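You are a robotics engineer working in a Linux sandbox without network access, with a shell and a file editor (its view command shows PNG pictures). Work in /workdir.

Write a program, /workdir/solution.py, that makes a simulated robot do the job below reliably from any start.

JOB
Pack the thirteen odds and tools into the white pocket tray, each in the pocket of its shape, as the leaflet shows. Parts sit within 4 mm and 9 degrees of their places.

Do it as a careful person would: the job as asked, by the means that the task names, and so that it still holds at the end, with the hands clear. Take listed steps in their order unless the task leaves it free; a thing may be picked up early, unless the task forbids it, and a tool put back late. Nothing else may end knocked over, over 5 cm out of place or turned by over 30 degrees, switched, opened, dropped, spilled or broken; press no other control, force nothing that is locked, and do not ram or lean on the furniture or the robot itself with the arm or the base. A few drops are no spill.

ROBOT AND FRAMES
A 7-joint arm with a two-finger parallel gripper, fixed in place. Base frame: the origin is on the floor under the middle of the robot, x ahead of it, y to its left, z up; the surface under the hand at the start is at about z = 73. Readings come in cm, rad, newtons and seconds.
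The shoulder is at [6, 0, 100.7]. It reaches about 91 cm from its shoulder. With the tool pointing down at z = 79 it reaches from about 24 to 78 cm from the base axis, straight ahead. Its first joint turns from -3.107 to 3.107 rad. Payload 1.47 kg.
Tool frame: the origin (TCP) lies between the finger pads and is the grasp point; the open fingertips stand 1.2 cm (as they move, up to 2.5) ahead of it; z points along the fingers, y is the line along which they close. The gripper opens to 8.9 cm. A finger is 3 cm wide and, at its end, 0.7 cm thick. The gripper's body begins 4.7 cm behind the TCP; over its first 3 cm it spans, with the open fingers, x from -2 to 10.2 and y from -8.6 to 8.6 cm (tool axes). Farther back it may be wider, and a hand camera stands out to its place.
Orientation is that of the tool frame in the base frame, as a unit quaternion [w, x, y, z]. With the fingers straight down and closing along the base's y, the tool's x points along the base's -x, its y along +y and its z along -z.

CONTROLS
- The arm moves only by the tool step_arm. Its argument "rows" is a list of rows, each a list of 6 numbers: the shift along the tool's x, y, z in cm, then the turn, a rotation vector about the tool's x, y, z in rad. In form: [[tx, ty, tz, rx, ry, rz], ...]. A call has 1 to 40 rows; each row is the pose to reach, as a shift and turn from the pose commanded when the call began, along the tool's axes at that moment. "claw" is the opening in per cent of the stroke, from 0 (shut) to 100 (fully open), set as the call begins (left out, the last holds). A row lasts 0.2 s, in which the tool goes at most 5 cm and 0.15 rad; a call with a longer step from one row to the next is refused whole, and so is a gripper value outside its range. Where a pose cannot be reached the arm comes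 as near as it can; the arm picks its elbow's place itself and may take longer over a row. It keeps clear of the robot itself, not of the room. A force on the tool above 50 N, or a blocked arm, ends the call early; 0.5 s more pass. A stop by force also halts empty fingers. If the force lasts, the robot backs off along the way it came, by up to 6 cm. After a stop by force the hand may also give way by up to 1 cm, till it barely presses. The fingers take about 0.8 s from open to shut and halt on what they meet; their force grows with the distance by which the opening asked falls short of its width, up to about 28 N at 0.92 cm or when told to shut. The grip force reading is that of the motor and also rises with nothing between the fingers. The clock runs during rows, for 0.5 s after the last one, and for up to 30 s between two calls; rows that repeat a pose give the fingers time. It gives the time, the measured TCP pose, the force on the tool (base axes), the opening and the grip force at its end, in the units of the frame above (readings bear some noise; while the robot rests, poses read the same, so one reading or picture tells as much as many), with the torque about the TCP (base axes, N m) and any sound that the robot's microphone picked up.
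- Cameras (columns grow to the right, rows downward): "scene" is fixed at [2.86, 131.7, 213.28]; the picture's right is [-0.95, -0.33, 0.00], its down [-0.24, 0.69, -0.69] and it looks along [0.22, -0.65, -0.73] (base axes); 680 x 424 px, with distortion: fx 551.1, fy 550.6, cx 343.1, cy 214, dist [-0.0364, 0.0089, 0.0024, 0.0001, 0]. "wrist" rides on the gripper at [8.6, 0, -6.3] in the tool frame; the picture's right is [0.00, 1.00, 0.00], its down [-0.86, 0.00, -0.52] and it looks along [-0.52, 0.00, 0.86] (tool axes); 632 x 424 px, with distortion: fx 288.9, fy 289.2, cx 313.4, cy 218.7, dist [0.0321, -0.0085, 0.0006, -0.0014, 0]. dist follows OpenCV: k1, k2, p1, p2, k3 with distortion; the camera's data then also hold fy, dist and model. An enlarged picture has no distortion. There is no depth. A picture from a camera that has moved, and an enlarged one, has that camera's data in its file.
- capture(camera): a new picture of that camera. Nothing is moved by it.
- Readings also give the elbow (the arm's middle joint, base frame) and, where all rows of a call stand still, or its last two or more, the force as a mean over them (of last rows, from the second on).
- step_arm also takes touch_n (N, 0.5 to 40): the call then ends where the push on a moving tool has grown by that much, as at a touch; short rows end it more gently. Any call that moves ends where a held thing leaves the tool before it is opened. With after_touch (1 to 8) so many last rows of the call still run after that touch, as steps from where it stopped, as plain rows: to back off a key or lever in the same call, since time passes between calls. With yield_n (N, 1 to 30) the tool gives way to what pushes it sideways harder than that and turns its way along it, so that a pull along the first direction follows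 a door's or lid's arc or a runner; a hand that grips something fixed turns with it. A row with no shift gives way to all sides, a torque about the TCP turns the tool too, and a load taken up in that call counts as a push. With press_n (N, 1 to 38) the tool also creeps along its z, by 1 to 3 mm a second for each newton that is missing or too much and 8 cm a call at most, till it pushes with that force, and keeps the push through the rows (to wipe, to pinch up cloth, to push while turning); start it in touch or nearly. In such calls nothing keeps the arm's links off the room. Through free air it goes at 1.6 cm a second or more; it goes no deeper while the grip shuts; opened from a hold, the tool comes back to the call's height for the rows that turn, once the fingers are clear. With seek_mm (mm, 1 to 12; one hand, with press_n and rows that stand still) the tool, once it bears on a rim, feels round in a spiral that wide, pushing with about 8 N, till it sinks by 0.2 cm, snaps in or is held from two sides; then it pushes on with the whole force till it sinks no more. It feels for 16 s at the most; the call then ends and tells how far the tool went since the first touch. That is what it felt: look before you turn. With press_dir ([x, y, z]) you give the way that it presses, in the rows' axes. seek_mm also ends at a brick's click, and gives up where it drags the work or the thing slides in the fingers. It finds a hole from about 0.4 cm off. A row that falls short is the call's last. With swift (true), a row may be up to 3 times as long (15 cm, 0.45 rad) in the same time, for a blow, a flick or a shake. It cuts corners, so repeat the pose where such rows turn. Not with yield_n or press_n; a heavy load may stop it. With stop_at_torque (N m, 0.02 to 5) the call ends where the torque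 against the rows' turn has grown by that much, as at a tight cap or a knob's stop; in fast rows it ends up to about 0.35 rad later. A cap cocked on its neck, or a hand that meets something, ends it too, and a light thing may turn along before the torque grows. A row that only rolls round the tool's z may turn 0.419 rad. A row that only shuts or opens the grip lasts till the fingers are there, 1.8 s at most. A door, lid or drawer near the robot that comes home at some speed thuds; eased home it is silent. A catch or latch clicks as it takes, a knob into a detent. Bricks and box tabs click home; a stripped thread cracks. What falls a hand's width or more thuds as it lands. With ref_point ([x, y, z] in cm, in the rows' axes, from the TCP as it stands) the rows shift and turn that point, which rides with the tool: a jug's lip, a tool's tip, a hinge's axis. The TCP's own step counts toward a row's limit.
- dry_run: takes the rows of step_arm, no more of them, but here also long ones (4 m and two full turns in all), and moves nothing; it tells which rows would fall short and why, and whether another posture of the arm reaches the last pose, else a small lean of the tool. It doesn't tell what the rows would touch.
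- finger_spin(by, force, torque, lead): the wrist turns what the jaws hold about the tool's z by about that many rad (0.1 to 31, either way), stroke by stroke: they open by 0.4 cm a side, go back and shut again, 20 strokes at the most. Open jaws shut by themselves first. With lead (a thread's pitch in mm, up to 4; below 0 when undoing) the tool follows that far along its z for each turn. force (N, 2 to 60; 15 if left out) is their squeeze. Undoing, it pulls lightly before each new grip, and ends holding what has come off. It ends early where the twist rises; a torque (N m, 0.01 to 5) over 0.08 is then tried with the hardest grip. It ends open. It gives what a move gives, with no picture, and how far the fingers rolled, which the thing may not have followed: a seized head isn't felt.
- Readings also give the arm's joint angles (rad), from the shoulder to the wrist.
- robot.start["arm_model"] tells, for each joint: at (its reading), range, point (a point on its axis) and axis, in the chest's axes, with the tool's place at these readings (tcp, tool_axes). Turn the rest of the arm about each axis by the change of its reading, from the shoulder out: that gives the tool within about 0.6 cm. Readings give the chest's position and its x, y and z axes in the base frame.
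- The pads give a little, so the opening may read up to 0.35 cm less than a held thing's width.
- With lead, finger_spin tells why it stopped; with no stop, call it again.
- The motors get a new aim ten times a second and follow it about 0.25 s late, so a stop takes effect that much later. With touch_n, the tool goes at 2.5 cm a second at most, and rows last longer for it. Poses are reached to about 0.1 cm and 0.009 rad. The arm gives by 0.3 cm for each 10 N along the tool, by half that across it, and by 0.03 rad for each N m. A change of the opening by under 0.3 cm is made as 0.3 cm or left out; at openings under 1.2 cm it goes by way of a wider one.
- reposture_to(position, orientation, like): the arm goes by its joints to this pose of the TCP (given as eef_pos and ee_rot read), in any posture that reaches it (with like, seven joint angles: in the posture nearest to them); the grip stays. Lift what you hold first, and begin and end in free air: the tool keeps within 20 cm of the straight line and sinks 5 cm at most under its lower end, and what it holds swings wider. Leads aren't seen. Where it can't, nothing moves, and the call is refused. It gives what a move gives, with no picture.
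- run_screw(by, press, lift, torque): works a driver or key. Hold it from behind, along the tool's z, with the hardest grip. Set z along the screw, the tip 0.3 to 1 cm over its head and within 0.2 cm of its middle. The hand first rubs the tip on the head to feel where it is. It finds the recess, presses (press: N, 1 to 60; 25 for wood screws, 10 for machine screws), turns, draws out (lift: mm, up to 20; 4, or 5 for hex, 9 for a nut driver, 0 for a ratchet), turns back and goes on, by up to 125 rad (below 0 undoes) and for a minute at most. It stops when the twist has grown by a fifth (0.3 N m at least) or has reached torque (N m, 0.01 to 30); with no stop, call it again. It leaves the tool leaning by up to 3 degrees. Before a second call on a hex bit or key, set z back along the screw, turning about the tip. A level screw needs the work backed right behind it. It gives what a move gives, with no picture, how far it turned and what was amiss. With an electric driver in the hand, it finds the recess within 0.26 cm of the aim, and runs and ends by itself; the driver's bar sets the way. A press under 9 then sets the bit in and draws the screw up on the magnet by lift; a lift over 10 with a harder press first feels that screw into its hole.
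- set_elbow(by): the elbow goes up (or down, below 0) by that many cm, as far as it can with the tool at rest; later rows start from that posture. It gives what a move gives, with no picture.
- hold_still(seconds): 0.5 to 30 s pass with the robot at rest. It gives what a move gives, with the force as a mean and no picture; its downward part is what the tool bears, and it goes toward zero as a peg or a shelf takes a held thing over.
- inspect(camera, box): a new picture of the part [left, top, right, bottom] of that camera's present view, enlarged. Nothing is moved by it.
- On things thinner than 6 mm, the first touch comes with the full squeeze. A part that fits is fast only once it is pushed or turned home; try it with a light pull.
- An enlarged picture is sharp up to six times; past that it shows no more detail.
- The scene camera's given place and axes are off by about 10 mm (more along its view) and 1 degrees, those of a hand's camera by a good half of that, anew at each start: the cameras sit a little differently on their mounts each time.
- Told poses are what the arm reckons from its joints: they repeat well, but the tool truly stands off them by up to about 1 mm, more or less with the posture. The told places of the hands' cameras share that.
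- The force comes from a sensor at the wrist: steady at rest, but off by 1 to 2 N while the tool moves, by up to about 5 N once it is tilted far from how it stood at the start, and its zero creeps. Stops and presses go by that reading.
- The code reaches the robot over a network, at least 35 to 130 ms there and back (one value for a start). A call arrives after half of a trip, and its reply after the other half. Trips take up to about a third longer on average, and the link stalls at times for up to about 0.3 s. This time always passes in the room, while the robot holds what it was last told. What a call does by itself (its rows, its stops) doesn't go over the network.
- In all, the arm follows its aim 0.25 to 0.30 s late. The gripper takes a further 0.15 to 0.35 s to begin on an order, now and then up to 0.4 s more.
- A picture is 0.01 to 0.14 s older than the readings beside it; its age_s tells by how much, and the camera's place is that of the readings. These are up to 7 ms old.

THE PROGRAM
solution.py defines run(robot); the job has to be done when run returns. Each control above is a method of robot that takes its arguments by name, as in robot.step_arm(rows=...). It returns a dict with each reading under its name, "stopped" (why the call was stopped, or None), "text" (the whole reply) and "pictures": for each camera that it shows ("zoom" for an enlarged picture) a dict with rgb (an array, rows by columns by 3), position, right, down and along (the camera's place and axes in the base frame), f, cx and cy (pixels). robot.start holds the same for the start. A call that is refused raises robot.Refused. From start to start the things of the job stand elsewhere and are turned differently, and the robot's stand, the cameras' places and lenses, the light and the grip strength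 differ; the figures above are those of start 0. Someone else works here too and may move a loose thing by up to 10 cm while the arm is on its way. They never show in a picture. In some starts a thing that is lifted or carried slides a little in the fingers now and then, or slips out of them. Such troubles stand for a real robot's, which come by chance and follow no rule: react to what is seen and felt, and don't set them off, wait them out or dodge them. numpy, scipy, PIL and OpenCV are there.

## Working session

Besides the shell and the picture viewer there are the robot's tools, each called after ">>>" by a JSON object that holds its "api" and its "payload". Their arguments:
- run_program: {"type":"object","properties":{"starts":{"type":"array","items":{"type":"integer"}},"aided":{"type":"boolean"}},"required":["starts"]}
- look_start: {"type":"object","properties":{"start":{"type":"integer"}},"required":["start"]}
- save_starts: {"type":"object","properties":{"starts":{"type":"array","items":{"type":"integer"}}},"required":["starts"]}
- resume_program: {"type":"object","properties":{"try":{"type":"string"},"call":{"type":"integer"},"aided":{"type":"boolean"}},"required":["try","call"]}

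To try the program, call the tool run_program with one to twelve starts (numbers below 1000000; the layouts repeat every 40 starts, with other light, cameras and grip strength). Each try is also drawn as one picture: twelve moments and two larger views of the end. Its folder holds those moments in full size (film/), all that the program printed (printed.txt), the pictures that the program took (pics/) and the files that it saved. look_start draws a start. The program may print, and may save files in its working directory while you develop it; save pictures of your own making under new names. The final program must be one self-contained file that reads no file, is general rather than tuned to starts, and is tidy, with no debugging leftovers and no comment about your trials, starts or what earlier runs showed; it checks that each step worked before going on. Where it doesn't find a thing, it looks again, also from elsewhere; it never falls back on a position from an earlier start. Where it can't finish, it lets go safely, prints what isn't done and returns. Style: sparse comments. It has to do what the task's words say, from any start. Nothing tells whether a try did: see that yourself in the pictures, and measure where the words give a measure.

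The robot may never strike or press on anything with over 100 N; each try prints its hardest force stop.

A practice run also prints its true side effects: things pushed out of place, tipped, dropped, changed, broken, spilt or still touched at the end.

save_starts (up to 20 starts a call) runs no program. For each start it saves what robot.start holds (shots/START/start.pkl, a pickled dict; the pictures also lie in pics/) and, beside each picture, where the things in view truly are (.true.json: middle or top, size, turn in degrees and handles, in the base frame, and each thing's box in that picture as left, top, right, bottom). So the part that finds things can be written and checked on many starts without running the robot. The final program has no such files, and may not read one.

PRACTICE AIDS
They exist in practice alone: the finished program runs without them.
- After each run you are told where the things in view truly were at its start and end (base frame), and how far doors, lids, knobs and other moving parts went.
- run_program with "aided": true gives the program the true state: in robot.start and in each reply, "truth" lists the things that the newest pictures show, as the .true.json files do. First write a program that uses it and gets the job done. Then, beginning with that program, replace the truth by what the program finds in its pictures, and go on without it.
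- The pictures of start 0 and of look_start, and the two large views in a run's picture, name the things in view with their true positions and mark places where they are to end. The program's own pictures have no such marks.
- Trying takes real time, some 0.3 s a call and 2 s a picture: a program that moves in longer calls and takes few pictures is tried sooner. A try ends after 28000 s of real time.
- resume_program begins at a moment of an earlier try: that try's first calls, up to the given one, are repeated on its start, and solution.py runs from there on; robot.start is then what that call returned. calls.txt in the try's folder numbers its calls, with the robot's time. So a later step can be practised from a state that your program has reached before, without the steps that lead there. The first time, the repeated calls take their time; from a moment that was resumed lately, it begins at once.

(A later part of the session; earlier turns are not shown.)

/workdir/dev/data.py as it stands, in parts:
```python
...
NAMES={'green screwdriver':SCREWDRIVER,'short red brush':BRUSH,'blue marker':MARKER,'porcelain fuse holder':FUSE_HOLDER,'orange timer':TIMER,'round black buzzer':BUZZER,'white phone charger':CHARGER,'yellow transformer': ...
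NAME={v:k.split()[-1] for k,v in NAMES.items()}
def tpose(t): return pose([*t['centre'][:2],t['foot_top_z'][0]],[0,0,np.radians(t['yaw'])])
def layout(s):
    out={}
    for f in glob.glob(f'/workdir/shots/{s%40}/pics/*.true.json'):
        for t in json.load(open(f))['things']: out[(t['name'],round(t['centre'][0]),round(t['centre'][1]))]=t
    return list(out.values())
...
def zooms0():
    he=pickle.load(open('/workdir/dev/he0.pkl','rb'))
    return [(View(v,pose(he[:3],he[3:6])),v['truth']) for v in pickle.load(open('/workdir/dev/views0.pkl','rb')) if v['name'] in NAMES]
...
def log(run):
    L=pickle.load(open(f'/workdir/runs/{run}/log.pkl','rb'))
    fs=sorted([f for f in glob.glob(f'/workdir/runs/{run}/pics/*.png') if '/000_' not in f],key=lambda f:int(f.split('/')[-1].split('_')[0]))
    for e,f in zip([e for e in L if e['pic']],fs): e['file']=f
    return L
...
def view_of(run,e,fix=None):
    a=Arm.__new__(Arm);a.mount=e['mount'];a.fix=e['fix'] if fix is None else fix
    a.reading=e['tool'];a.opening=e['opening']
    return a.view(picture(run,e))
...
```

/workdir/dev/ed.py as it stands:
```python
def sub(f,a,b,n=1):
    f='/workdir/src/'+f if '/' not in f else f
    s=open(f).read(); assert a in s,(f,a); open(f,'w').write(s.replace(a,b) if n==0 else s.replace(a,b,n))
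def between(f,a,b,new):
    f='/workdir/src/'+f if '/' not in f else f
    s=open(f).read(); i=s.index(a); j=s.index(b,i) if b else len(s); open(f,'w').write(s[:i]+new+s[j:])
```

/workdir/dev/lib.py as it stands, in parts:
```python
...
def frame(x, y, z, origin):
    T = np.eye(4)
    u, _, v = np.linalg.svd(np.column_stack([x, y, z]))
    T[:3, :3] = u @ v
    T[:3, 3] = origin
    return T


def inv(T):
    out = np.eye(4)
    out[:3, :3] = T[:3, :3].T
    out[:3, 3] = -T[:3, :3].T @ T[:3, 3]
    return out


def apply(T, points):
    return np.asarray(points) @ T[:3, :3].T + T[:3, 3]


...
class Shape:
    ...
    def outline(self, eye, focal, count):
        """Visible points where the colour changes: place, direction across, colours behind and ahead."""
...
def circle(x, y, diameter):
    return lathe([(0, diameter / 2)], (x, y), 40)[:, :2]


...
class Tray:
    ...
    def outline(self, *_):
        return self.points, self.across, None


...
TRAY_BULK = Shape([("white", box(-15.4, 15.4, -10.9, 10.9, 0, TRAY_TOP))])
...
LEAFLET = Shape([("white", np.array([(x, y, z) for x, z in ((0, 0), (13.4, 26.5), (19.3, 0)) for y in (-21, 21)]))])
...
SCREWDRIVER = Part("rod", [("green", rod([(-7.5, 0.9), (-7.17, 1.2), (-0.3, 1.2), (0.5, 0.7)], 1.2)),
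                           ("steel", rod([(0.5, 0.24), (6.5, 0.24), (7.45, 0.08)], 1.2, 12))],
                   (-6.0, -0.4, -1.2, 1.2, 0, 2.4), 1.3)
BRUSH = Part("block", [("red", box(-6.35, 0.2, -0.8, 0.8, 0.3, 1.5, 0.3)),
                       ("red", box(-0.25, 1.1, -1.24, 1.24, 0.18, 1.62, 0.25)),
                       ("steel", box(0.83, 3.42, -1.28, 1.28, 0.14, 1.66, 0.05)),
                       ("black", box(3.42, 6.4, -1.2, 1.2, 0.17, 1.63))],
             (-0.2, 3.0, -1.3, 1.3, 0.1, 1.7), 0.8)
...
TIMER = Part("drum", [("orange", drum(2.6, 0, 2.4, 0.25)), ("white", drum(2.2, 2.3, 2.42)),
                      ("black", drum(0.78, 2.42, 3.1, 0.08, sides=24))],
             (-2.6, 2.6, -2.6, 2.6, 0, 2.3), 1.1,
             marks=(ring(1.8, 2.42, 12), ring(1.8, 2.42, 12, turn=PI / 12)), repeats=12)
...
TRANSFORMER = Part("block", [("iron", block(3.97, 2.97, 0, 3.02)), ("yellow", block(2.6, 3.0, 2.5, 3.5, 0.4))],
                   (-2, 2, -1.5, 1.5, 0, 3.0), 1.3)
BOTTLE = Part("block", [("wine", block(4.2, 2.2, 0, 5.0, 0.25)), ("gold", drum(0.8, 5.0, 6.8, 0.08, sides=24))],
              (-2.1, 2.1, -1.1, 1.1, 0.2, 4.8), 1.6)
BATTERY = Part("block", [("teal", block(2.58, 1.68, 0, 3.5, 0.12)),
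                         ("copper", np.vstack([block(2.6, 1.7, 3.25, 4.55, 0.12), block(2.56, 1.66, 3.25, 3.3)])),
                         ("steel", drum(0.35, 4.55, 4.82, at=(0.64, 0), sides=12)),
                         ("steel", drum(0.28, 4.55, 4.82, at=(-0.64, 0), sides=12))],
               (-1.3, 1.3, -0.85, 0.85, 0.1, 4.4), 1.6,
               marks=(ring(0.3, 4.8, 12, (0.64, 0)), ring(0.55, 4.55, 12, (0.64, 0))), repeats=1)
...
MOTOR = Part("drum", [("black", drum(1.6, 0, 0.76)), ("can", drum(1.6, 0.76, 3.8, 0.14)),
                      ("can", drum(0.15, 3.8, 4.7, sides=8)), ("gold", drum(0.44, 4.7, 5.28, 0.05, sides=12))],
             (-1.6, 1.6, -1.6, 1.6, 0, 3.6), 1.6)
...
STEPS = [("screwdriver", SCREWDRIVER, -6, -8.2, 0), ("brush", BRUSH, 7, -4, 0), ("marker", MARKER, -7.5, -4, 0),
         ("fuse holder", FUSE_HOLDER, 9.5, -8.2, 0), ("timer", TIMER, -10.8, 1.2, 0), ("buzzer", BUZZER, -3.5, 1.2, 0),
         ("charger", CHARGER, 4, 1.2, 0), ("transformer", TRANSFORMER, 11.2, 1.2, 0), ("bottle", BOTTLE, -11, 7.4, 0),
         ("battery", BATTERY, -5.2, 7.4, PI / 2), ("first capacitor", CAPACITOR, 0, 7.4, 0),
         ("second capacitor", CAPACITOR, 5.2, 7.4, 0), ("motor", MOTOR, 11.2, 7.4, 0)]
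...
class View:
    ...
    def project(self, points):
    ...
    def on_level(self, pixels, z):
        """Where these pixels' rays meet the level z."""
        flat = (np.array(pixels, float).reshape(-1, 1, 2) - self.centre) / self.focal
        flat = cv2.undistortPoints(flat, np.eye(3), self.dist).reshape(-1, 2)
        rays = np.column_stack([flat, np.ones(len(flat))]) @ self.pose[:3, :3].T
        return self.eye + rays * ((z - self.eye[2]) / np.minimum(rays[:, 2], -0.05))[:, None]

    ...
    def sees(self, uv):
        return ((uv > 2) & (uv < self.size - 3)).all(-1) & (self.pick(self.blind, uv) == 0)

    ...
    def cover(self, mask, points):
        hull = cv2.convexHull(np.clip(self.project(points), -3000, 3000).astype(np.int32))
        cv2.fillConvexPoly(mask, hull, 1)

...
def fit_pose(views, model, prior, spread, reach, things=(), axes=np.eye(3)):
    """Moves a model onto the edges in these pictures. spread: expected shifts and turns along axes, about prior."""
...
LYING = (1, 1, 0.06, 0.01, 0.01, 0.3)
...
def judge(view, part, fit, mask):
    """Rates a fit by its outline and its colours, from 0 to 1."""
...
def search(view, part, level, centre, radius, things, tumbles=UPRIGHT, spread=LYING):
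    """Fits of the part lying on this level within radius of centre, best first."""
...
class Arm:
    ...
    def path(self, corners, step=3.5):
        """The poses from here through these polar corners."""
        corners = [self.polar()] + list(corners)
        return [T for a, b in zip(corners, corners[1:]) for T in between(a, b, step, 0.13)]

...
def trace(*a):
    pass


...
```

```bash
cd /workdir
ls runs/011_start0; for s in 0 1 7; do echo == $s; grep -E 'seated|slipped|no room|short|repost|lost|again|found' runs/011_start$s/trace.txt | grep -v -E '^(2[0-9]) found' | awk '!/seated.*True/ || /screwdriver|brush|marker/' | cut -c1-150; done
```

```text
calls.txt
film
film.png
log.pkl
pics
printed.txt
solution.py
trace.txt
== 0
24 dry 6, 37, 38, 39, 40 (row 32: joint 7 at its end (1 is at the shoulder); short by 0.2 cm and 1.012 rad; another posture of the arm reaches the las
47 seated screwdriver True 0.8 255 [ 0.01 -0.08  0.13] 0.33 [ 0.     0.026 -0.014]
71 seated brush True 0.74 407 [ 0.11 -0.04  0.05] 0.11 [-0.    -0.009  0.004]
73 dry row 38, 39, 40 (row 38: joint 7 at its end (1 is at the shoulder); short by 0.2 cm and 1.396 rad; another posture of the arm reaches the last p
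96 seated marker True 0.87 335 [-0.04  0.11  0.06] 0.08 [ 0.    -0.002  0.014]
218 short  [ 0.   -0.19 -0.57] [-0. -0.  0.]
223 short  [0.1  0.21 0.48] [-0.01  0.01 -0.  ]
227 no room 1.11
254 short  [-0.03 -0.18 -0.38] [-0. -0.  0.]
256 short  [-0.01 -0.18 -0.36] [ 0. -0.  0.]
261 no room 1.11
263 short  [-0.4   0.33  0.41] [-0.02 -0.01 -0.01]
289 no room 1.15
367 no room 1.17
371 short  [ 0.41 -0.16 -0.44] [ 0. -0. -0.]
373 short  [-0.38  0.1   0.39] [-0.  0.  0.]
396 short  [-0.02 -0.23 -0.46] [-0.01 -0.01  0.  ]
451 short stopped in row 5: the held thing left the tool; the commande [ 0.4  14.19 -1.7 ] [-0.    0.01 -1.08]
451 slipped transformer
465 found bottle 0.74 [28.6 30.5 74.1] [-0. -1.  0.]
476 dry 20, 21, 22, 23 (row 17: joint 1, 6 at its end (1 is at the shoulder); short by 0.5 cm and 0.105 rad; another posture of the arm reaches the la
479 repostured [ 0.89 -0.27  0.02  1.99  0.    1.42  0.  ] 
495 repostured [ 0.67 -0.27  0.01  2.    0.01  1.41 -0.01] 
629 seated screwdriver True 0.7 273 [ 0.14 -0.07  0.37] 0.64 [ 0.    -0.037  0.023]
629 seated brush True 0.73 222 [ 0.17 -0.06  0.09] 0.1 [ 0.004 -0.     0.01 ]
629 seated marker True 0.78 307 [-0.09  0.14  0.06] 0.12 [ 0.    -0.01   0.007]
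633 found transformer 0.74 [30.   6.6 74.8] [-0. -0.  1.]
663 seated screwdriver False 0.72 273 [ 0.21 -0.05  0.57] 1.16 [ 0.002 -0.08   0.039]
663 seated brush True 0.72 224 [ 0.21 -0.04  0.13] 0.19 [ 0.027 -0.003  0.009]
663 seated marker True 0.74 301 [-0.14  0.14 -0.05] 0.07 [ 0.    -0.019  0.009]
== 1
46 seated screwdriver True 0.79 267 [-0.1  -0.06  0.21] 0.24 [-0.     0.005  0.008]
70 seated brush True 0.74 359 [ 0.   -0.05  0.05] 0.16 [ 0.012 -0.014  0.005]
94 seated marker True 0.86 492 [0.07 0.06 0.03] 0.06 [-0.    -0.006 -0.012]
173 repostured [-0.47 -0.26 -0.01  1.99 -0.    1.41  0.  ] 
256 dry ow 32, 33, 34, 35 (row 32: joint 7 at its end (1 is at the shoulder); short by 0.1 cm and 0.332 rad; another posture of the arm reaches the la
267 dry 6, 37, 38, 39, 40 (row 29: joint 7 at its end (1 is at the shoulder); short by 0.2 cm and 1.588 rad; another posture of the arm reaches the la
269 short stopped in row 10: the held thing left the tool; the command [-0.3   0.63  2.71] [ 0.    0.02 -0.01]
270 repostured [ 0.13 -0.27  0.01  2.    0.01  1.41 -0.01] 
272 slipped battery
278 seated battery False 0.24 323 [ 0.07 -0.05 -0.05] 0.01 [0.023 0.026 0.009]
391 seated screwdriver True 0.86 168 [-0.14  0.13 -0.  ] 0.12 [ 0.     0.017 -0.003]
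391 seated brush True 0.76 407 [ 0.04 -0.05  0.07] 0.19 [ 0.01  -0.017  0.007]
391 seated marker True 0.87 373 [0.09 0.09 0.07] 0.2 [-0.    -0.022 -0.006]
404 found battery 0.45 [43.   4.8 74.3] [ 1. -0.  0.]
405 dry row 40 (row 40: the arm is stretched; short by 1.3 cm and 0.0 rad; another posture of the arm reaches the last pose)
422 tray again 0.92 319 [-0.  0. -0.]
428 tray again 0.91 322 [ 0.  0. -0.]
448 seated screwdriver True 0.86 163 [-0.12  0.15 -0.03] 0.09 [ 0.     0.016 -0.003]
448 seated brush True 0.76 405 [ 0.02 -0.03  0.02] 0.15 [ 0.004 -0.02   0.009]
448 seated marker True 0.87 319 [0.09 0.1  0.01] 0.12 [-0.    -0.019 -0.008]
== 7
85 no room 1.09
203 no room 1.12
332 seated brush True 0.66 353 [-0.03 -0.05 -0.05] 0.08 [ 0.064 -0.008 -0.007]
357 seated marker True 0.89 337 [ 0.09 -0.11 -0.14] -0.05 [ 0.    -0.014  0.002]
627 seated brush True 0.7 410 [0.06 0.03 0.12] 0.21 [ 0.014 -0.011  0.006]
627 seated marker True 0.8 433 [ 0.1  -0.11  0.06] 0.14 [-0.    -0.014 -0.002]
640 short stopped in row 5: the held thing left the tool; the commande [-41.14  28.85  -1.2 ] [-0.01  0.01 -0.9 ]
640 slipped screwdriver
646 found screwdriver 0.62 [12.6 46.8 74.2] [-0. -0.  1.]
658 short stopped in row 6: the held thing left the tool; the commande [-34.04  30.81  -3.35] [-0.01  0.02 -1.11]
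658 slipped screwdriver
670 found screwdriver 0.37 [10.5 52.8 74.2] [0. 0. 1.]
693 seated screwdriver True 0.76 274 [-0.11 -0.06  0.12] 0.29 [ 0.     0.023 -0.001]
700 seated screwdriver True 0.62 382 [0.02 0.11 0.27] 0.29 [-0.    -0.003 -0.023]
700 seated brush True 0.73 388 [0.05 0.02 0.11] 0.23 [ 0.028 -0.013  0.008]
700 seated marker True 0.77 365 [ 0.08 -0.14  0.04] 0.1 [-0.    -0.009 -0.002]
```

```bash
cd /workdir && awk '$1>=170 && $1<=300' runs/011_start0/trace.txt | cut -c1-170 | head -75
```

```text
172 seated buzzer True 0.85 534 [ 0.04 -0.15  0.18] 0.22 [-0.001 -0.019 -0.006]
174 move charger True 3.0 (0, 0) [ 0.74 63.38 76.93  0.   -0.   -1.  ] [ 0.33 42.95 77.88  0.   -0.   -1.9 ]
177 sight charger (0.79, 0.86, 1.0, array([0.04, 0.02, 0.02]))
178 marks [174.5 174.5 262.2]
179 move charger True 2.7 (0, 0) [ 0.74 63.39 76.97  0.   -0.   -1.  ] [ 0.33 42.94 77.88  0.   -0.   -1.9 ]
181 sight charger (0.82, 0.86, 1.0, array([-0.01,  0.  ,  0.01]))
183 sight charger (0.78, 0.85, 1.0, array([0.03, 0.01, 0.02]))
185 down True [-0.01 -0.01 -0.02]
186 gripped 3.58 3.6
187 in hand 0.89 185 [ 0.03 -0.05 -0.03] [-0.     0.001  0.001]
190 held 0.88 0.89 183 [-0.01 -0.01  0.01] [ 0.004 -0.001 -0.   ]
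190 line up 0.13 0.87
192 held 0.87 0.88 183 [ 0.02  0.   -0.01] [-0.001 -0.003 -0.002]
192 line up 0.08 0.85
194 lowered 0.18 False to seat -0.1 [-0.04  0.07]
200 seated charger True 0.84 374 [-0.01  0.13 -0.03] -0.01 [-0.005 -0.006  0.004]
202 move transformer True 3.0 (0, 0) [ 0.27 24.36 77.16 -0.01  0.   -0.61] [ 0.17 41.21 77.92  0.02 -0.   -1.74]
205 sight transformer (0.76, 0.8, 1.0, array([-0.01,  0.03, -0.04]))
207 sight transformer (0.76, 0.8, 1.0, array([-0.04,  0.02, -0.  ]))
209 down True [ 0.02 -0.05 -0.  ]
210 gripped 3.01 3.0
211 in hand 0.68 124 [ 0.07 -0.03  0.07] [0.002 0.006 0.011]
214 held 0.82 0.86 123 [-0.05  0.05  0.06] [-0.001 -0.009 -0.006]
214 line up 0.05 0.81
216 held 0.53 0.77 121 [ 0.83 -0.15 -0.66] [-0.012 -0.101 -0.005]
216 line up 1.08 0.81
218 short  [ 0.   -0.19 -0.57] [-0. -0.  0.]
219 held 0.45 0.61 123 [-0.65  0.11  0.48] [0.004 0.057 0.018]
219 line up 0.78 0.81
221 held 0.49 0.74 112 [-0.01  0.02 -0.11] [-0.013 -0.241 -0.011]
221 line up 0.73 0.79
223 short  [0.1  0.21 0.48] [-0.01  0.01 -0.  ]
224 held 0.56 0.93 125 [-0.17  0.04  0.24] [ 0.009  0.262 -0.001]
224 line up 0.64 0.88
227 held 0.53 0.78 114 [ 0.6   0.06 -0.55] [-0.008 -0.226 -0.007]
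227 no room 1.11
230 held 0.43 0.77 122 [-0.48 -0.06  0.55] [-0.001  0.131 -0.007]
230 line up 0.6 0.86
233 held 0.73 0.73 122 [-0.02 -0.02  0.01] [-0.001 -0.001 -0.004]
233 line up 0.06 None
235 lowered 0.39 True to seat -0.1 [0.02 0.01]
239 move transformer True 2.7 (0, 0) [ 0.26 24.75 77.41 -0.01  0.   -0.56] [ 0.15 40.88 77.91  0.01 -0.   -1.74]
242 sight transformer (0.69, 0.74, 1.0, array([ 0.07, -0.05, -0.08]))
244 sight transformer (0.7, 0.73, 1.0, array([-0.02,  0.02, -0.08]))
246 down True [ 0.05 -0.02 -0.03]
247 gripped 3.01 3.0
248 in hand 0.71 118 [-0.03  0.03 -0.05] [0.003 0.004 0.011]
251 held 0.82 0.85 121 [-0.05 -0.02  0.04] [-0.005  0.007  0.005]
251 line up 0.13 0.83
253 held 0.62 0.82 120 [ 0.82  0.   -0.61] [-0.017 -0.023 -0.016]
253 line up 0.91 0.78
254 short  [-0.03 -0.18 -0.38] [-0. -0.  0.]
255 held 0.53 0.66 122 [-0.36  0.12  0.25] [-0.002  0.024  0.017]
255 line up 0.2 0.78
256 short  [-0.01 -0.18 -0.36] [ 0. -0.  0.]
257 held 0.52 0.68 124 [-0.37  0.11  0.25] [0.002 0.026 0.022]
257 line up 0.46 0.78
259 held 0.67 0.67 125 [-0.   -0.   -0.01] [ 0.001  0.    -0.   ]
259 line up 0.35 0.78
261 held 0.33 0.82 115 [ 0.74 -0.09 -0.61] [ 0.001 -0.147  0.002]
261 no room 1.11
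263 short  [-0.4   0.33  0.41] [-0.02 -0.01 -0.01]
264 held 0.33 0.67 116 [-0.61 -0.12  0.57] [0.001 0.018 0.003]
264 line up 0.89 0.84
266 held 0.66 0.79 114 [-0.53  0.02  0.38] [ 0.002 -0.028  0.001]
266 line up 0.04 None
268 lowered 0.63 True to seat -0.1 [0.03 0.05]
272 move transformer True 2.7 (0, 0) [ 0.26 24.83 77.79 -0.01  0.   -0.58] [ 0.15 40.76 77.92 -0.    0.   -1.74]
275 sight transformer (0.66, 0.7, 1.0, array([-0.66,  0.15, -0.79]))
276 move transformer True 2.6 (0, 0) [ 0.27 24.22 77.    0.   -0.   -0.6 ] [ 0.15 40.73 77.92  0.   -0.   -1.74]
278 sight transformer (0.7, 0.78, 1.0, array([ 0.04, -0.01,  0.02]))
280 sight transformer (0.71, 0.74, 1.0, array([-0.03,  0.01,  0.01]))
282 down True [ 0.05  0.08 -0.07]
283 gripped 3.01 3.0
284 in hand 0.59 118 [ 0.05 -0.01  0.07] [-0.003 -0.001  0.025]
```

```bash
cd /workdir && cat >> dev/data.py <<'E'
ITEM={s[0]:s[1] for s in STEPS}
def sheet(ims,cols=3,size=(420,420),out='/tmp/a.png'):
    ims=[cv2.resize(i,size,interpolation=cv2.INTER_CUBIC) if i.shape[1::-1]!=size else i for i in ims]
    while len(ims)%cols: ims.append(np.zeros_like(ims[0]))
    cv2.imwrite(out,np.vstack([np.hstack(ims[i:i+cols]) for i in range(0,len(ims),cols)])[:,:,::-1])
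def crop(w,P,Ts,size=420,label='',margin=1.35):
    uv=w.project(apply(Ts[0],P.points)); c=(uv.min(0)+uv.max(0))/2; h=max(20,(uv.max(0)-uv.min(0)).max()/2*margin); k=size/2/h
    M=np.array([[k,0,size/2-k*c[0]],[0,k,size/2-k*c[1]]])
    im=cv2.warpAffine(w.rgb,M,(size,size),flags=cv2.INTER_CUBIC)
    for T,col in zip(Ts,((255,0,255),(0,255,255),(0,255,0))):
        if col is None: continue
        uv=w.project(apply(T,P.outline(apply(inv(T),w.eye),w.f*k/3,300)[0])); uv=uv[w.sees(uv)]
        for p in uv: cv2.circle(im,tuple(((p*k+M[:,2])*16).astype(int)),14,col,-1,cv2.LINE_AA,4)
    cv2.putText(im,str(label),(4,16),0,0.55,(255,255,0),1,cv2.LINE_AA)
    return im
E
python3 - <<'E'
import sys; sys.path.insert(0,'/workdir/dev')
from data import *
r='011_start0';L=log(r);ims=[]
for n in (211,214,216,219,221,227):
    e=L[n-1];w=view_of(r,e);st=e['steps'][0]
    Ts=[w.tool@s['held'][1] for s in st[2:4] if s['held']]
    ims.append(crop(w,TRANSFORMER,Ts,label=n))
sheet(ims)
E
```

```text
(no output)
```

View /tmp/a.png

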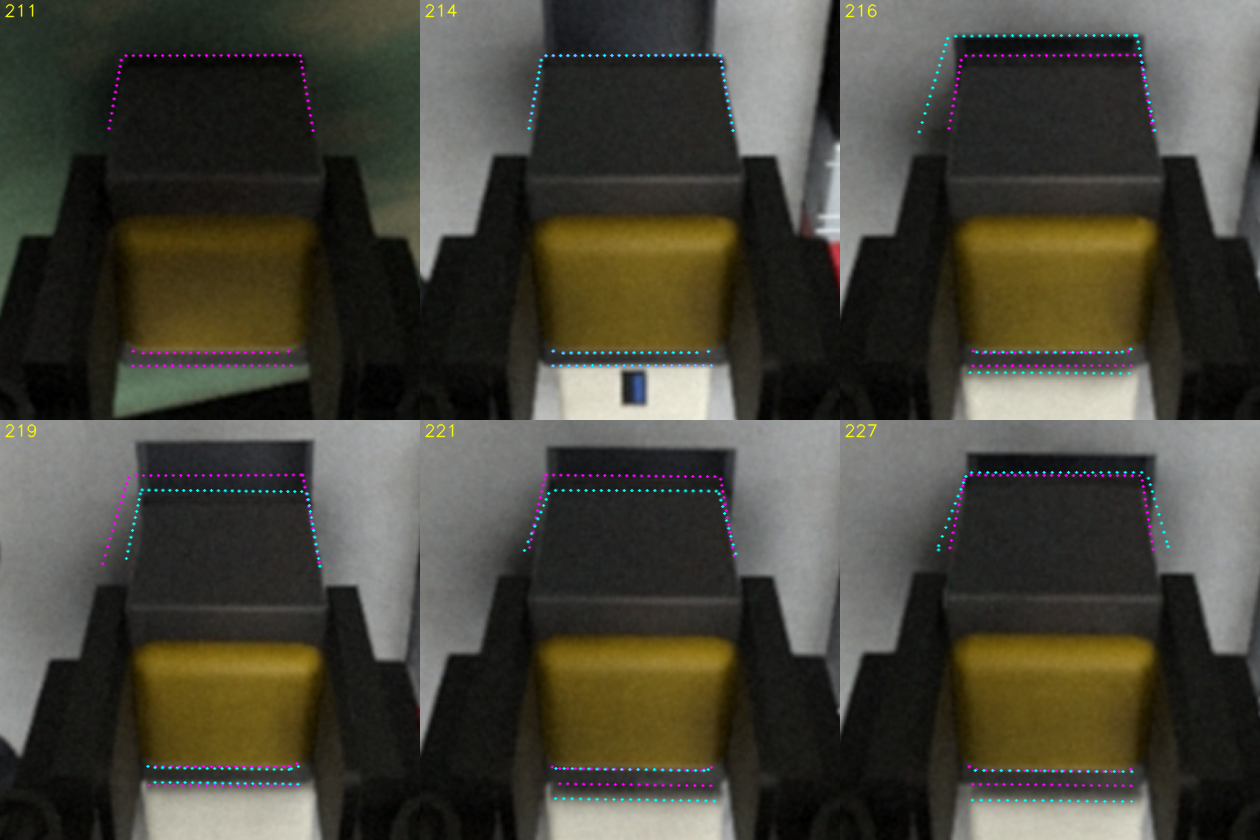

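```bash
cd /workdir && cat > dev/t_slide.py <<'E'
import sys; sys.path.insert(0,'/workdir/dev')
from data import *
for r in sys.argv[1:]:
    L=log(r);ref=None
    for e in L:
        for st in e.get('steps',()):
            if st[0] in('take','sight_held') and st[3]['held'] and 'mount' in e:
                name,grip=st[3]['held'];P=ITEM[name]
                p=list(e['pic'].values())[0];tool=frame(p['right'],p['down'],p['along'],p['position'])@inv(e['mount'])
                mid=apply(tool@grip,P.middle)
                ts=[t for t in e['out']['truth'] if NAMES.get(t['name']) is P]
                if not ts: continue
                t=min(ts,key=lambda t:np.linalg.norm(t['centre']-mid));loc=apply(inv(tool),t['centre'])
                err=apply(grip,P.middle)-loc
                if st[0]=='take': ref=loc;tilt=t['tilt'];last=loc
                elif np.linalg.norm(loc-last)>0.2 or np.linalg.norm(err)>0.3: print(r,e['n'],name,'true slide',(loc-ref).round(1),'tilt',tilt,t['tilt'],'est err',err.round(1));last=loc
E
python3 dev/t_slide.py 011_start0 011_start1 011_start7 | grep -v 'start0.*transformer'; echo; awk '$1>=436 && $1<=500' runs/011_start0/trace.txt | cut -c1-150; python3 - <<'E'
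import sys; sys.path.insert(0,'/workdir/dev')
from data import *
L=log('011_start0');last=None
for e in L:
    for t in e['out'].get('truth',()):
        if 'bottle' in t['name'] and (last is None or np.linalg.norm(np.subtract(t['centre'],last))>0.5) and e['n']<470: print(e['n'],t['centre'],t['tilt']);last=t['centre']
for e in L[449:462]: print(e['n'],e['call'],e['out'].get('eef_pos'),e['out'].get('opening'),e['out'].get('sound'),[ (t['centre'],t['tilt']) for t in e['out']['truth'] if 'transf' in t['name'] or 'bottle' in t['name']])
E
```

```text
011_start0 39 screwdriver true slide [ 0.1 -0.2  0. ] tilt 0 1 est err [ 0.1  0.1 -0.2]
011_start0 61 brush true slide [ 0.2 -0.  -0. ] tilt 0 1 est err [-0.2 -0.1  0.1]
011_start0 86 marker true slide [0.1 0.2 0. ] tilt 0 0 est err [-0.  -0.1 -0.1]
011_start0 192 charger true slide [0.2 0.  0. ] tilt 0 0 est err [-0.1 -0.1 -0.1]
011_start0 482 bottle true slide [-0.4  0.   0.1] tilt 90 0 est err [-0.  -0.1  0.2]
011_start0 513 battery true slide [-0.1 -0.1  0.2] tilt 0 1 est err [-0.3  0.2  0.4]
011_start0 516 battery true slide [-0.  -0.1  0.2] tilt 0 6 est err [-0.4  0.1  0.3]
011_start0 520 battery true slide [-0.  -0.1  0.1] tilt 0 7 est err [-0.4  0.1  0.4]
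011_start0 524 battery true slide [-0.1 -0.1  0.2] tilt 0 6 est err [-0.3  0.1  0.3]
011_start0 528 battery true slide [-0.  -0.   0.2] tilt 0 7 est err [-0.4  0.1  0.4]
011_start0 555 first capacitor true slide [-0.1  0.3 -0. ] tilt 0 1 est err [ 0.  -0.1  0. ]
011_start1 108 fuse holder true slide [-0.   0.   0.3] tilt 0 1 est err [-0.  0. -0.]
011_start1 425 battery true slide [0.1 0.  0.2] tilt 90 3 est err [-0.8  0.1  0.6]
011_start1 431 battery true slide [ 0.1 -0.1  0.2] tilt 90 4 est err [-0.7  0.2  0.6]
011_start1 433 battery true slide [ 0.  -0.   0.2] tilt 90 4 est err [-0.7  0.1  0.6]
011_start7 38 screwdriver true slide [-0.1  0.2  0. ] tilt 0 0 est err [ 0.4  0.  -0.5]
011_start7 40 screwdriver true slide [-0.1  0.1 -0. ] tilt 0 2 est err [ 0.4  0.1 -0.4]
011_start7 44 screwdriver true slide [ 0.   0.1 -0.1] tilt 0 2 est err [ 0.3  0.1 -0.4]
011_start7 48 screwdriver true slide [-0.   0.1  0. ] tilt 0 2 est err [ 0.3  0.  -0.5]
011_start7 52 screwdriver true slide [-0.1  0.1 -0. ] tilt 0 2 est err [ 0.4  0.1 -0.4]
011_start7 56 screwdriver true slide [-0.   0.1 -0. ] tilt 0 2 est err [ 0.4  0.  -0.4]
011_start7 60 screwdriver true slide [-0.   0.1 -0. ] tilt 0 2 est err [ 0.3  0.  -0.4]
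011_start7 66 screwdriver true slide [0.1 0.1 0. ] tilt 0 3 est err [ 0.2  0.1 -0.5]
011_start7 68 screwdriver true slide [-0.   0.  -0.1] tilt 0 3 est err [ 0.3  0.1 -0.4]
011_start7 85 screwdriver true slide [-0. -0.  0.] tilt 0 0 est err [ 0.4  0.1 -0.6]
011_start7 88 screwdriver true slide [-0.  0.  0.] tilt 0 3 est err [ 0.4  0.  -0.6]
011_start7 90 screwdriver true slide [-0.  -0.1 -0. ] tilt 0 3 est err [ 0.2  0.2 -0.3]
011_start7 92 screwdriver true slide [-0. -0.  0.] tilt 0 1 est err [ 0.2  0.1 -0.4]
011_start7 109 screwdriver true slide [0.  0.1 0. ] tilt 0 0 est err [ 0.4  0.  -0.5]
011_start7 111 screwdriver true slide [-0.  0. -0.] tilt 0 3 est err [ 0.4  0.1 -0.5]
011_start7 115 screwdriver true slide [0.  0.2 0. ] tilt 0 3 est err [ 0.3  0.  -0.5]
011_start7 119 screwdriver true slide [-0.   0.1  0. ] tilt 0 3 est err [ 0.4  0.1 -0.5]
011_start7 123 screwdriver true slide [ 0.   0.1 -0. ] tilt 0 3 est err [ 0.4  0.1 -0.5]
011_start7 127 screwdriver true slide [-0.   0.1 -0. ] tilt 0 3 est err [ 0.4  0.1 -0.5]
011_start7 131 screwdriver true slide [ 0.   0.2 -0. ] tilt 0 3 est err [ 0.4 -0.  -0.5]
011_start7 137 screwdriver true slide [ 0.1 -0.   0. ] tilt 0 3 est err [ 0.3  0.2 -0.5]
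011_start7 139 screwdriver true slide [-0.  0.  0.] tilt 0 3 est err [ 0.4  0.1 -0.6]
011_start7 156 screwdriver true slide [-0.  0.  0.] tilt 0 1 est err [ 0.4  0.1 -0.5]
011_start7 158 screwdriver true slide [0.  0.1 0. ] tilt 0 3 est err [ 0.4  0.  -0.5]
011_start7 162 screwdriver true slide [ 0.1  0.  -0. ] tilt 0 2 est err [ 0.3  0.1 -0.5]
011_start7 166 screwdriver true slide [-0.1  0.1 -0. ] tilt 0 2 est err [ 0.4  0.  -0.5]
011_start7 170 screwdriver true slide [-0.  0. -0.] tilt 0 2 est err [ 0.4  0.1 -0.5]
011_start7 174 screwdriver true slide [ 0.   0.  -0.1] tilt 0 2 est err [ 0.3  0.1 -0.5]
011_start7 178 screwdriver true slide [ 0.  0. -0.] tilt 0 3 est err [ 0.4  0.1 -0.5]
011_start7 184 screwdriver true slide [0.  0.  0.1] tilt 0 3 est err [ 0.4  0.1 -0.6]
011_start7 186 screwdriver true slide [ 0.1 -0.1  0. ] tilt 0 3 est err [ 0.3  0.2 -0.5]
011_start7 203 screwdriver true slide [-0.1  0.   0. ] tilt 0 0 est err [ 0.5  0.  -0.8]
011_start7 206 screwdriver true slide [-0.  -0.1  0. ] tilt 0 5 est err [ 0.4  0.1 -0.8]
011_start7 208 screwdriver true slide [-0. -0. -0.] tilt 0 4 est err [ 0.2  0.1 -0.3]
011_start7 210 screwdriver true slide [-0.1 -0.1 -0. ] tilt 0 1 est err [ 0.2  0.2 -0.3]
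011_start7 229 screwdriver true slide [-0.1  0.1 -0. ] tilt 0 0 est err [ 0.4  0.1 -0.5]
011_start7 233 screwdriver true slide [-0.1  0.1  0. ] tilt 0 2 est err [ 0.4  0.1 -0.5]
011_start7 237 screwdriver true slide [-0.1  0.1 -0.1] tilt 0 2 est err [ 0.4  0.1 -0.5]
011_start7 241 screwdriver true slide [-0.1  0.1 -0. ] tilt 0 2 est err [ 0.4  0.  -0.5]
011_start7 245 screwdriver true slide [-0.  0. -0.] tilt 0 2 est err [ 0.3  0.1 -0.5]
011_start7 249 screwdriver true slide [-0.1  0.1  0. ] tilt 0 3 est err [ 0.4  0.1 -0.5]
011_start7 255 screwdriver true slide [-0.1 -0.  -0.1] tilt 0 3 est err [ 0.4  0.2 -0.5]
011_start7 257 screwdriver true slide [-0.  0.  0.] tilt 0 3 est err [ 0.3  0.1 -0.5]
011_start7 274 screwdriver true slide [-0.1  0.  -0. ] tilt 0 1 est err [ 0.4  0.1 -0.4]
011_start7 276 screwdriver true slide [-0.1  0.   0.1] tilt 0 2 est err [ 0.4  0.1 -0.5]
011_start7 280 screwdriver true slide [-0.  0. -0.] tilt 0 3 est err [ 0.3  0.1 -0.4]
011_start7 284 screwdriver true slide [-0.  0. -0.] tilt 0 2 est err [ 0.3  0.1 -0.4]
011_start7 288 screwdriver true slide [-0.   0.1 -0. ] tilt 0 2 est err [ 0.3  0.  -0.4]
011_start7 292 screwdriver true slide [-0.  0. -0.] tilt 0 2 est err [ 0.3  0.1 -0.4]
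011_start7 296 screwdriver true slide [ 0.  0. -0.] tilt 0 2 est err [ 0.3  0.1 -0.4]
011_start7 302 screwdriver true slide [0.  0.  0.1] tilt 0 3 est err [ 0.3  0.1 -0.5]
011_start7 304 screwdriver true slide [-0.1  0.   0.1] tilt 0 3 est err [ 0.4  0.1 -0.5]
011_start7 349 marker true slide [0.1 0.1 0.1] tilt 0 0 est err [-0.1 -0.1  0.1]
011_start7 424 buzzer true slide [0.1 0.1 0.3] tilt 0 1 est err [-0.1 -0.1  0.1]
011_start7 453 charger true slide [ 0.2 -0.  -0. ] tilt 0 0 est err [-0.  0. -0.]
011_start7 503 bottle true slide [-0.2  0.  -0.1] tilt 0 2 est err [-0.2 -0.1  0.2]
011_start7 559 first capacitor true slide [-0.   0.2 -0. ] tilt 0 1 est err [-0.  -0.1  0.1]

437 lowered 0.11 True to seat -0.1 [ 0.05 -0.  ]
441 move transformer True 2.7 (0, 0) [ 0.27 24.16 77.28 -0.    0.   -0.6 ] [ 0.16 40.54 77.92 -0.01  0.   -1.76]
443 sight transformer (0.71, 0.76, 1.0, array([-0.06, -0.  ,  0.  ]))
445 sight transformer (0.73, 0.78, 1.0, array([ 0.01, -0.02, -0.03]))
447 down True [ 0.07 -0.02  0.01]
448 gripped 3.01 3.0
449 in hand 0.7 122 [0.12 0.03 0.02] [-0.006 -0.007  0.009]
451 short stopped in row 5: the held thing left the tool; the commande [ 0.4  14.19 -1.7 ] [-0.    0.01 -1.08]
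451 slipped transformer
465 found bottle 0.74 [28.6 30.5 74.1] [-0. -1.  0.]
466 move bottle True 10.1 (0, 0) [ 0.91 37.28 76.17  0.38 -0.38 -2.36] [ 0.57 53.12 77.94 -0.58 -0.85 -0.59]
469 sight bottle (0.72, 0.83, 1.0, array([-0.05,  0.1 , -0.05]))
471 sight bottle (0.65, 0.86, 1.0, array([0.  , 0.05, 0.03]))
473 down True [ 0.03 -0.   -0.04]
474 gripped 4.19 4.2
475 in hand 0.71 171 [ 0.03 -0.07  0.08] [-0.001 -0.008 -0.   ]
476 dry 20, 21, 22, 23 (row 17: joint 1, 6 at its end (1 is at the shoulder); short by 0.5 cm and 0.105 rad; another posture of the arm reaches the la
479 repostured [ 0.89 -0.27  0.02  1.99  0.    1.42  0.  ] 
482 held 0.42 0.74 171 [-0.34 -0.02  0.3 ] [-0.013 -0.005  0.002]
482 line up 0.32 0.88
484 held 0.75 0.75 170 [ 0. -0.  0.] [0.    0.    0.001]
484 line up 0.08 0.94
486 lowered -0.08 False to seat -0.1 [0.01 0.03]
492 seated bottle True 0.77 397 [-0.03  0.02 -0.05] 0.01 [-0.017  0.019  0.002]
495 repostured [ 0.67 -0.27  0.01  2.    0.01  1.41 -0.01] 
497 move battery True 1.8 (0, 0) [ 1.04 64.65 77.29  0.   -0.   -0.04] [ 0.45 51.91 77.91 -0.    0.    1.09]
500 sight battery (0.47, 0.66, 1.0, array([ 0.07, -0.11, -0.02]))
1 [28.1, 34.1, 76.4] 0
36 [28.5, 30.4, 74.1] 90
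450 dry_run None None None [([29.0, 6.4, 74.8], 0), ([28.5, 30.4, 74.1], 90)]
451 step_arm [31.62, 6.71, 82.97] 0.0 None [([29.9, 6.5, 74.8], 0), ([28.5, 30.4, 74.1], 90)]
452 step_arm [31.62, 6.72, 82.96] 4.0 None [([29.9, 6.5, 74.8], 0), ([28.5, 30.4, 74.1], 90)]
453 step_arm [31.56, 6.71, 86.45] 4.0 None [([29.9, 6.5, 74.8], 0), ([28.5, 30.4, 74.1], 90)]
454 set_elbow [31.55, 6.7, 86.44] 4.0 None [([29.9, 6.5, 74.8], 0), ([28.5, 30.4, 74.1], 90)]
455 dry_run None None None [([29.9, 6.5, 74.8], 0), ([28.5, 30.4, 74.1], 90)]
456 step_arm [44.95, 17.76, 94.98] 8.9 None [([29.9, 6.5, 74.8], 0), ([28.5, 30.4, 74.1], 90)]
457 capture None None None [([29.9, 6.5, 74.8], 0), ([28.5, 30.4, 74.1], 90)]
458 step_arm [45.04, 17.79, 95.05] 8.9 None [([29.9, 6.5, 74.8], 0), ([28.5, 30.4, 74.1], 90)]
459 capture None None None [([29.9, 6.5, 74.8], 0), ([28.5, 30.4, 74.1], 90)]
460 dry_run None None None [([29.9, 6.5, 74.8], 0), ([28.5, 30.4, 74.1], 90)]
461 step_arm [43.12, 17.01, 105.03] 8.9 None [([29.9, 6.5, 74.8], 0), ([28.5, 30.4, 74.1], 90)]
462 capture None None None [([29.9, 6.5, 74.8], 0), ([28.5, 30.4, 74.1], 90)]
```

```bash
cd /workdir && for s in 0 1 7; do grep -E '^2[0-9] (found|calib|leaflet|sight)' runs/011_start$s/trace.txt | awk '/found/{printf "%s %s; ", $3, ($4 ~ /^0/ ? $4 : $5); next} {print}' | cut -c1-400; echo; done; python3 - <<'E'
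import sys; sys.path.insert(0,'/workdir/dev')
from data import *
r='011_start0';L=log(r);E=[e for e in L if 'mount' in e];fix=E[12]['fix']
st=[s for e in L for s in e.get('steps',())][0][2]
t=[t for t in layout(0) if 'bottle' in t['name']][0];T=tpose(t);ims=[]
for e in E[:10]:
    w=view_of(r,e,fix);w.cover(w.known,apply(st['tray'],TRAY_BULK.points));w.cover(w.known,apply(st['leaflet'],LEAFLET.points))
    m=np.zeros_like(w.blind);f=judge(w,BOTTLE,fit_pose([w],BOTTLE,T,LYING,0.4),m)
    if f.visible>0.3:
        c=w.on_level([w.centre],73)[0]
        g=search(w,BOTTLE,73,c,42,[(TRAY_BULK,st['tray']),(LEAFLET,st['leaflet'])])
        print(e['n'],round(f.visible,2),round(f.support,2),round(f.rating,2),[(round(x.rating,2),round(np.linalg.norm((x.T-T)[:3,3]),1)) for x in g])
        ims.append(crop(w,BOTTLE,[f.T],label=e['n'],margin=2))
sheet(ims[:6],size=(300,300),cols=3)
E
```

```text
22 calibrated [-0.02 -0.06 -1.36] [45.51 17.79 73.  ] [0.04 0.09 0.06 0.04 0.07 0.05 0.04 0.09]
22 leaflet 64
charger 0.9; brush 0.88; transformer 0.86; marker 0.86; first 0.78; fuse 0.77; second 0.75; buzzer 0.73; screwdriver 0.66; battery 0.6; timer 0.56; motor 0.51; 28 sight screwdriver (0.61, 0.69, 1.0, array([ 0.21, -0.12, -0.01]))

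22 calibrated [-0.1   0.27 -0.01] [ 58.42 -19.88  73.  ] [0.08 0.02 0.02 0.05 0.02 0.04 0.02 0.04 0.02 0.04]
22 leaflet 65
fuse 0.91; charger 0.89; buzzer 0.87; brush 0.87; first 0.86; marker 0.86; bottle 0.83; second 0.81; transformer 0.79; screwdriver 0.68; timer 0.66; motor 0.58; battery 0.49; 27 sight screwdriver (0.73, 0.81, 1.0, array([-0.21, -0.1 , -0.01]))
29 sight screwdriver (0.57, 0.66, 1.0, array([-0.02,  0.  ,  0.05]))

22 calibrated [-0.15 -0.35  0.66] [53.05 41.99 73.01] [0.03 0.04 0.02 0.04 0.04 0.03 0.06 0.07 0.06 0.03]
22 leaflet 77
charger 0.91; marker 0.88; fuse 0.87; first 0.8; bottle 0.8; buzzer 0.79; second 0.78; brush 0.74; transformer 0.73; screwdriver 0.71; motor 0.61; battery 0.5; timer 0.48; 27 sight screwdriver (0.51, 0.59, 0.99, array([-0.05,  0.15,  0.01]))
29 sight screwdriver (0.59, 0.62, 0.95, array([-0.02, -0.05,  0.04]))

4 0.56 0.85 0.79 [(np.float64(0.8), np.float64(0.1))]
6 1.0 0.53 0.41 [(np.float64(0.36), np.float64(0.1))]
16 0.52 0.88 0.78 [(np.float64(0.07), np.float64(2.4))]
20 0.51 0.82 0.68 []
```

View /tmp/a.png

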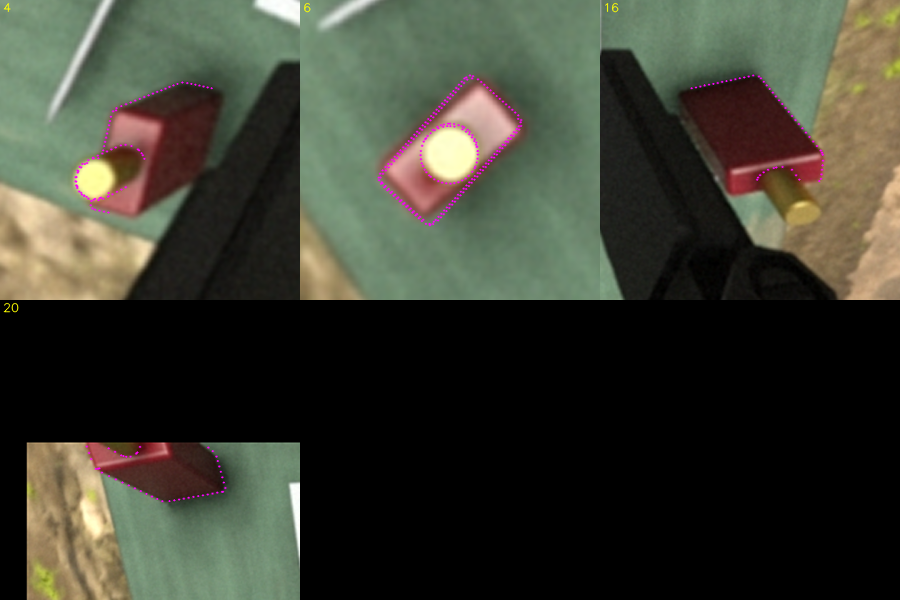

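```bash
cd /workdir
python3 - <<'E'
import sys; sys.path.insert(0,'/workdir/dev')
from data import *
ims=[]
Z=zooms0()
print([(NAME[NAMES[t['name']]],round(w.f)) for w,t in Z])
for w,t in Z:
    P=NAMES[t['name']]
    if P in (SCREWDRIVER,TIMER,BATTERY,MOTOR,TRANSFORMER,BRUSH):
        f=fit_pose([w],P,tpose(t),LYING,0.3)
        ims.append(crop(w,P,[f.T],size=500,label=round(f.support,2),margin=1.1))
sheet(ims[:6],size=(500,500))
E
```

```text
[('screwdriver', 888), ('holder', 2133), ('timer', 1703), ('transformer', 2183), ('bottle', 1551), ('motor', 1898), ('brush', 815), ('holder', 1596), ('timer', 1296), ('holder', 1630), ('timer', 1312), ('transformer', 1695), ('brush', 879), ('holder', 1490), ('timer', 1282), ('buzzer', 2037), ('transformer', 1744), ('screwdriver', 1044), ('charger', 2486), ('transformer', 1867), ('screwdriver', 1044), ('charger', 2518), ('transformer', 1886), ('screwdriver', 1044), ('charger', 2518), ('transformer', 1886), ('screwdriver', 1044), ('charger', 2518), ('transformer', 1886), ('screwdriver', 947), ('brush', 972), ('timer', 1323), ('transformer', 1771), ('bottle', 1528), ('battery', 2872), ('capacitor', 3173), ('motor', 2054), ('screwdriver', 1110), ('marker', 1353), ('charger', 2561), ('bottle', 1907), ('capacitor', 2561), ('screwdriver', 974), ('holder', 2290), ('timer', 1855), ('transformer', 2397), ('bottle', 1705), ('battery', 2522), ('motor', 2048), ('charger', 1850), ('battery', 1810), ('capacitor', 2411), ('marker', 828), ('timer', 1893), ('transformer', 2196), ('capacitor', 2106), ('screwdriver', 920), ('marker', 1162), ('charger', 2133), ('bottle', 1632), ('capacitor', 2544), ('brush', 959), ('transformer', 1812), ('capacitor', 2034), ('brush', 911), ('holder', 2127), ('buzzer', 1828), ('capacitor', 1802), ('screwdriver', 1014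), ('brush', 1135), ('marker', 1163), ('buzzer', 2333), ('charger', 2193), ('transformer', 2501), ('capacitor', 2510), ('capacitor', 2514), ('motor', 2199), ('screwdriver', 827), ('timer', 1701), ('transformer', 2219), ('bottle', 1589), ('motor', 1932), ('screwdriver', 796), ('charger', 1593), ('battery', 2002), ('motor', 1782), ('screwdriver', 806), ('marker', 920), ('charger', 1769), ('bottle', 1375), ('battery', 2388), ('capacitor', 1710), ('motor', 1938), ('timer', 1763), ('transformer', 2263), ('capacitor', 2501), ('timer', 1231), ('transformer', 1826), ('capacitor', 1860), ('charger', 1812), ('transformer', 1703), ('capacitor', 1697)]
```

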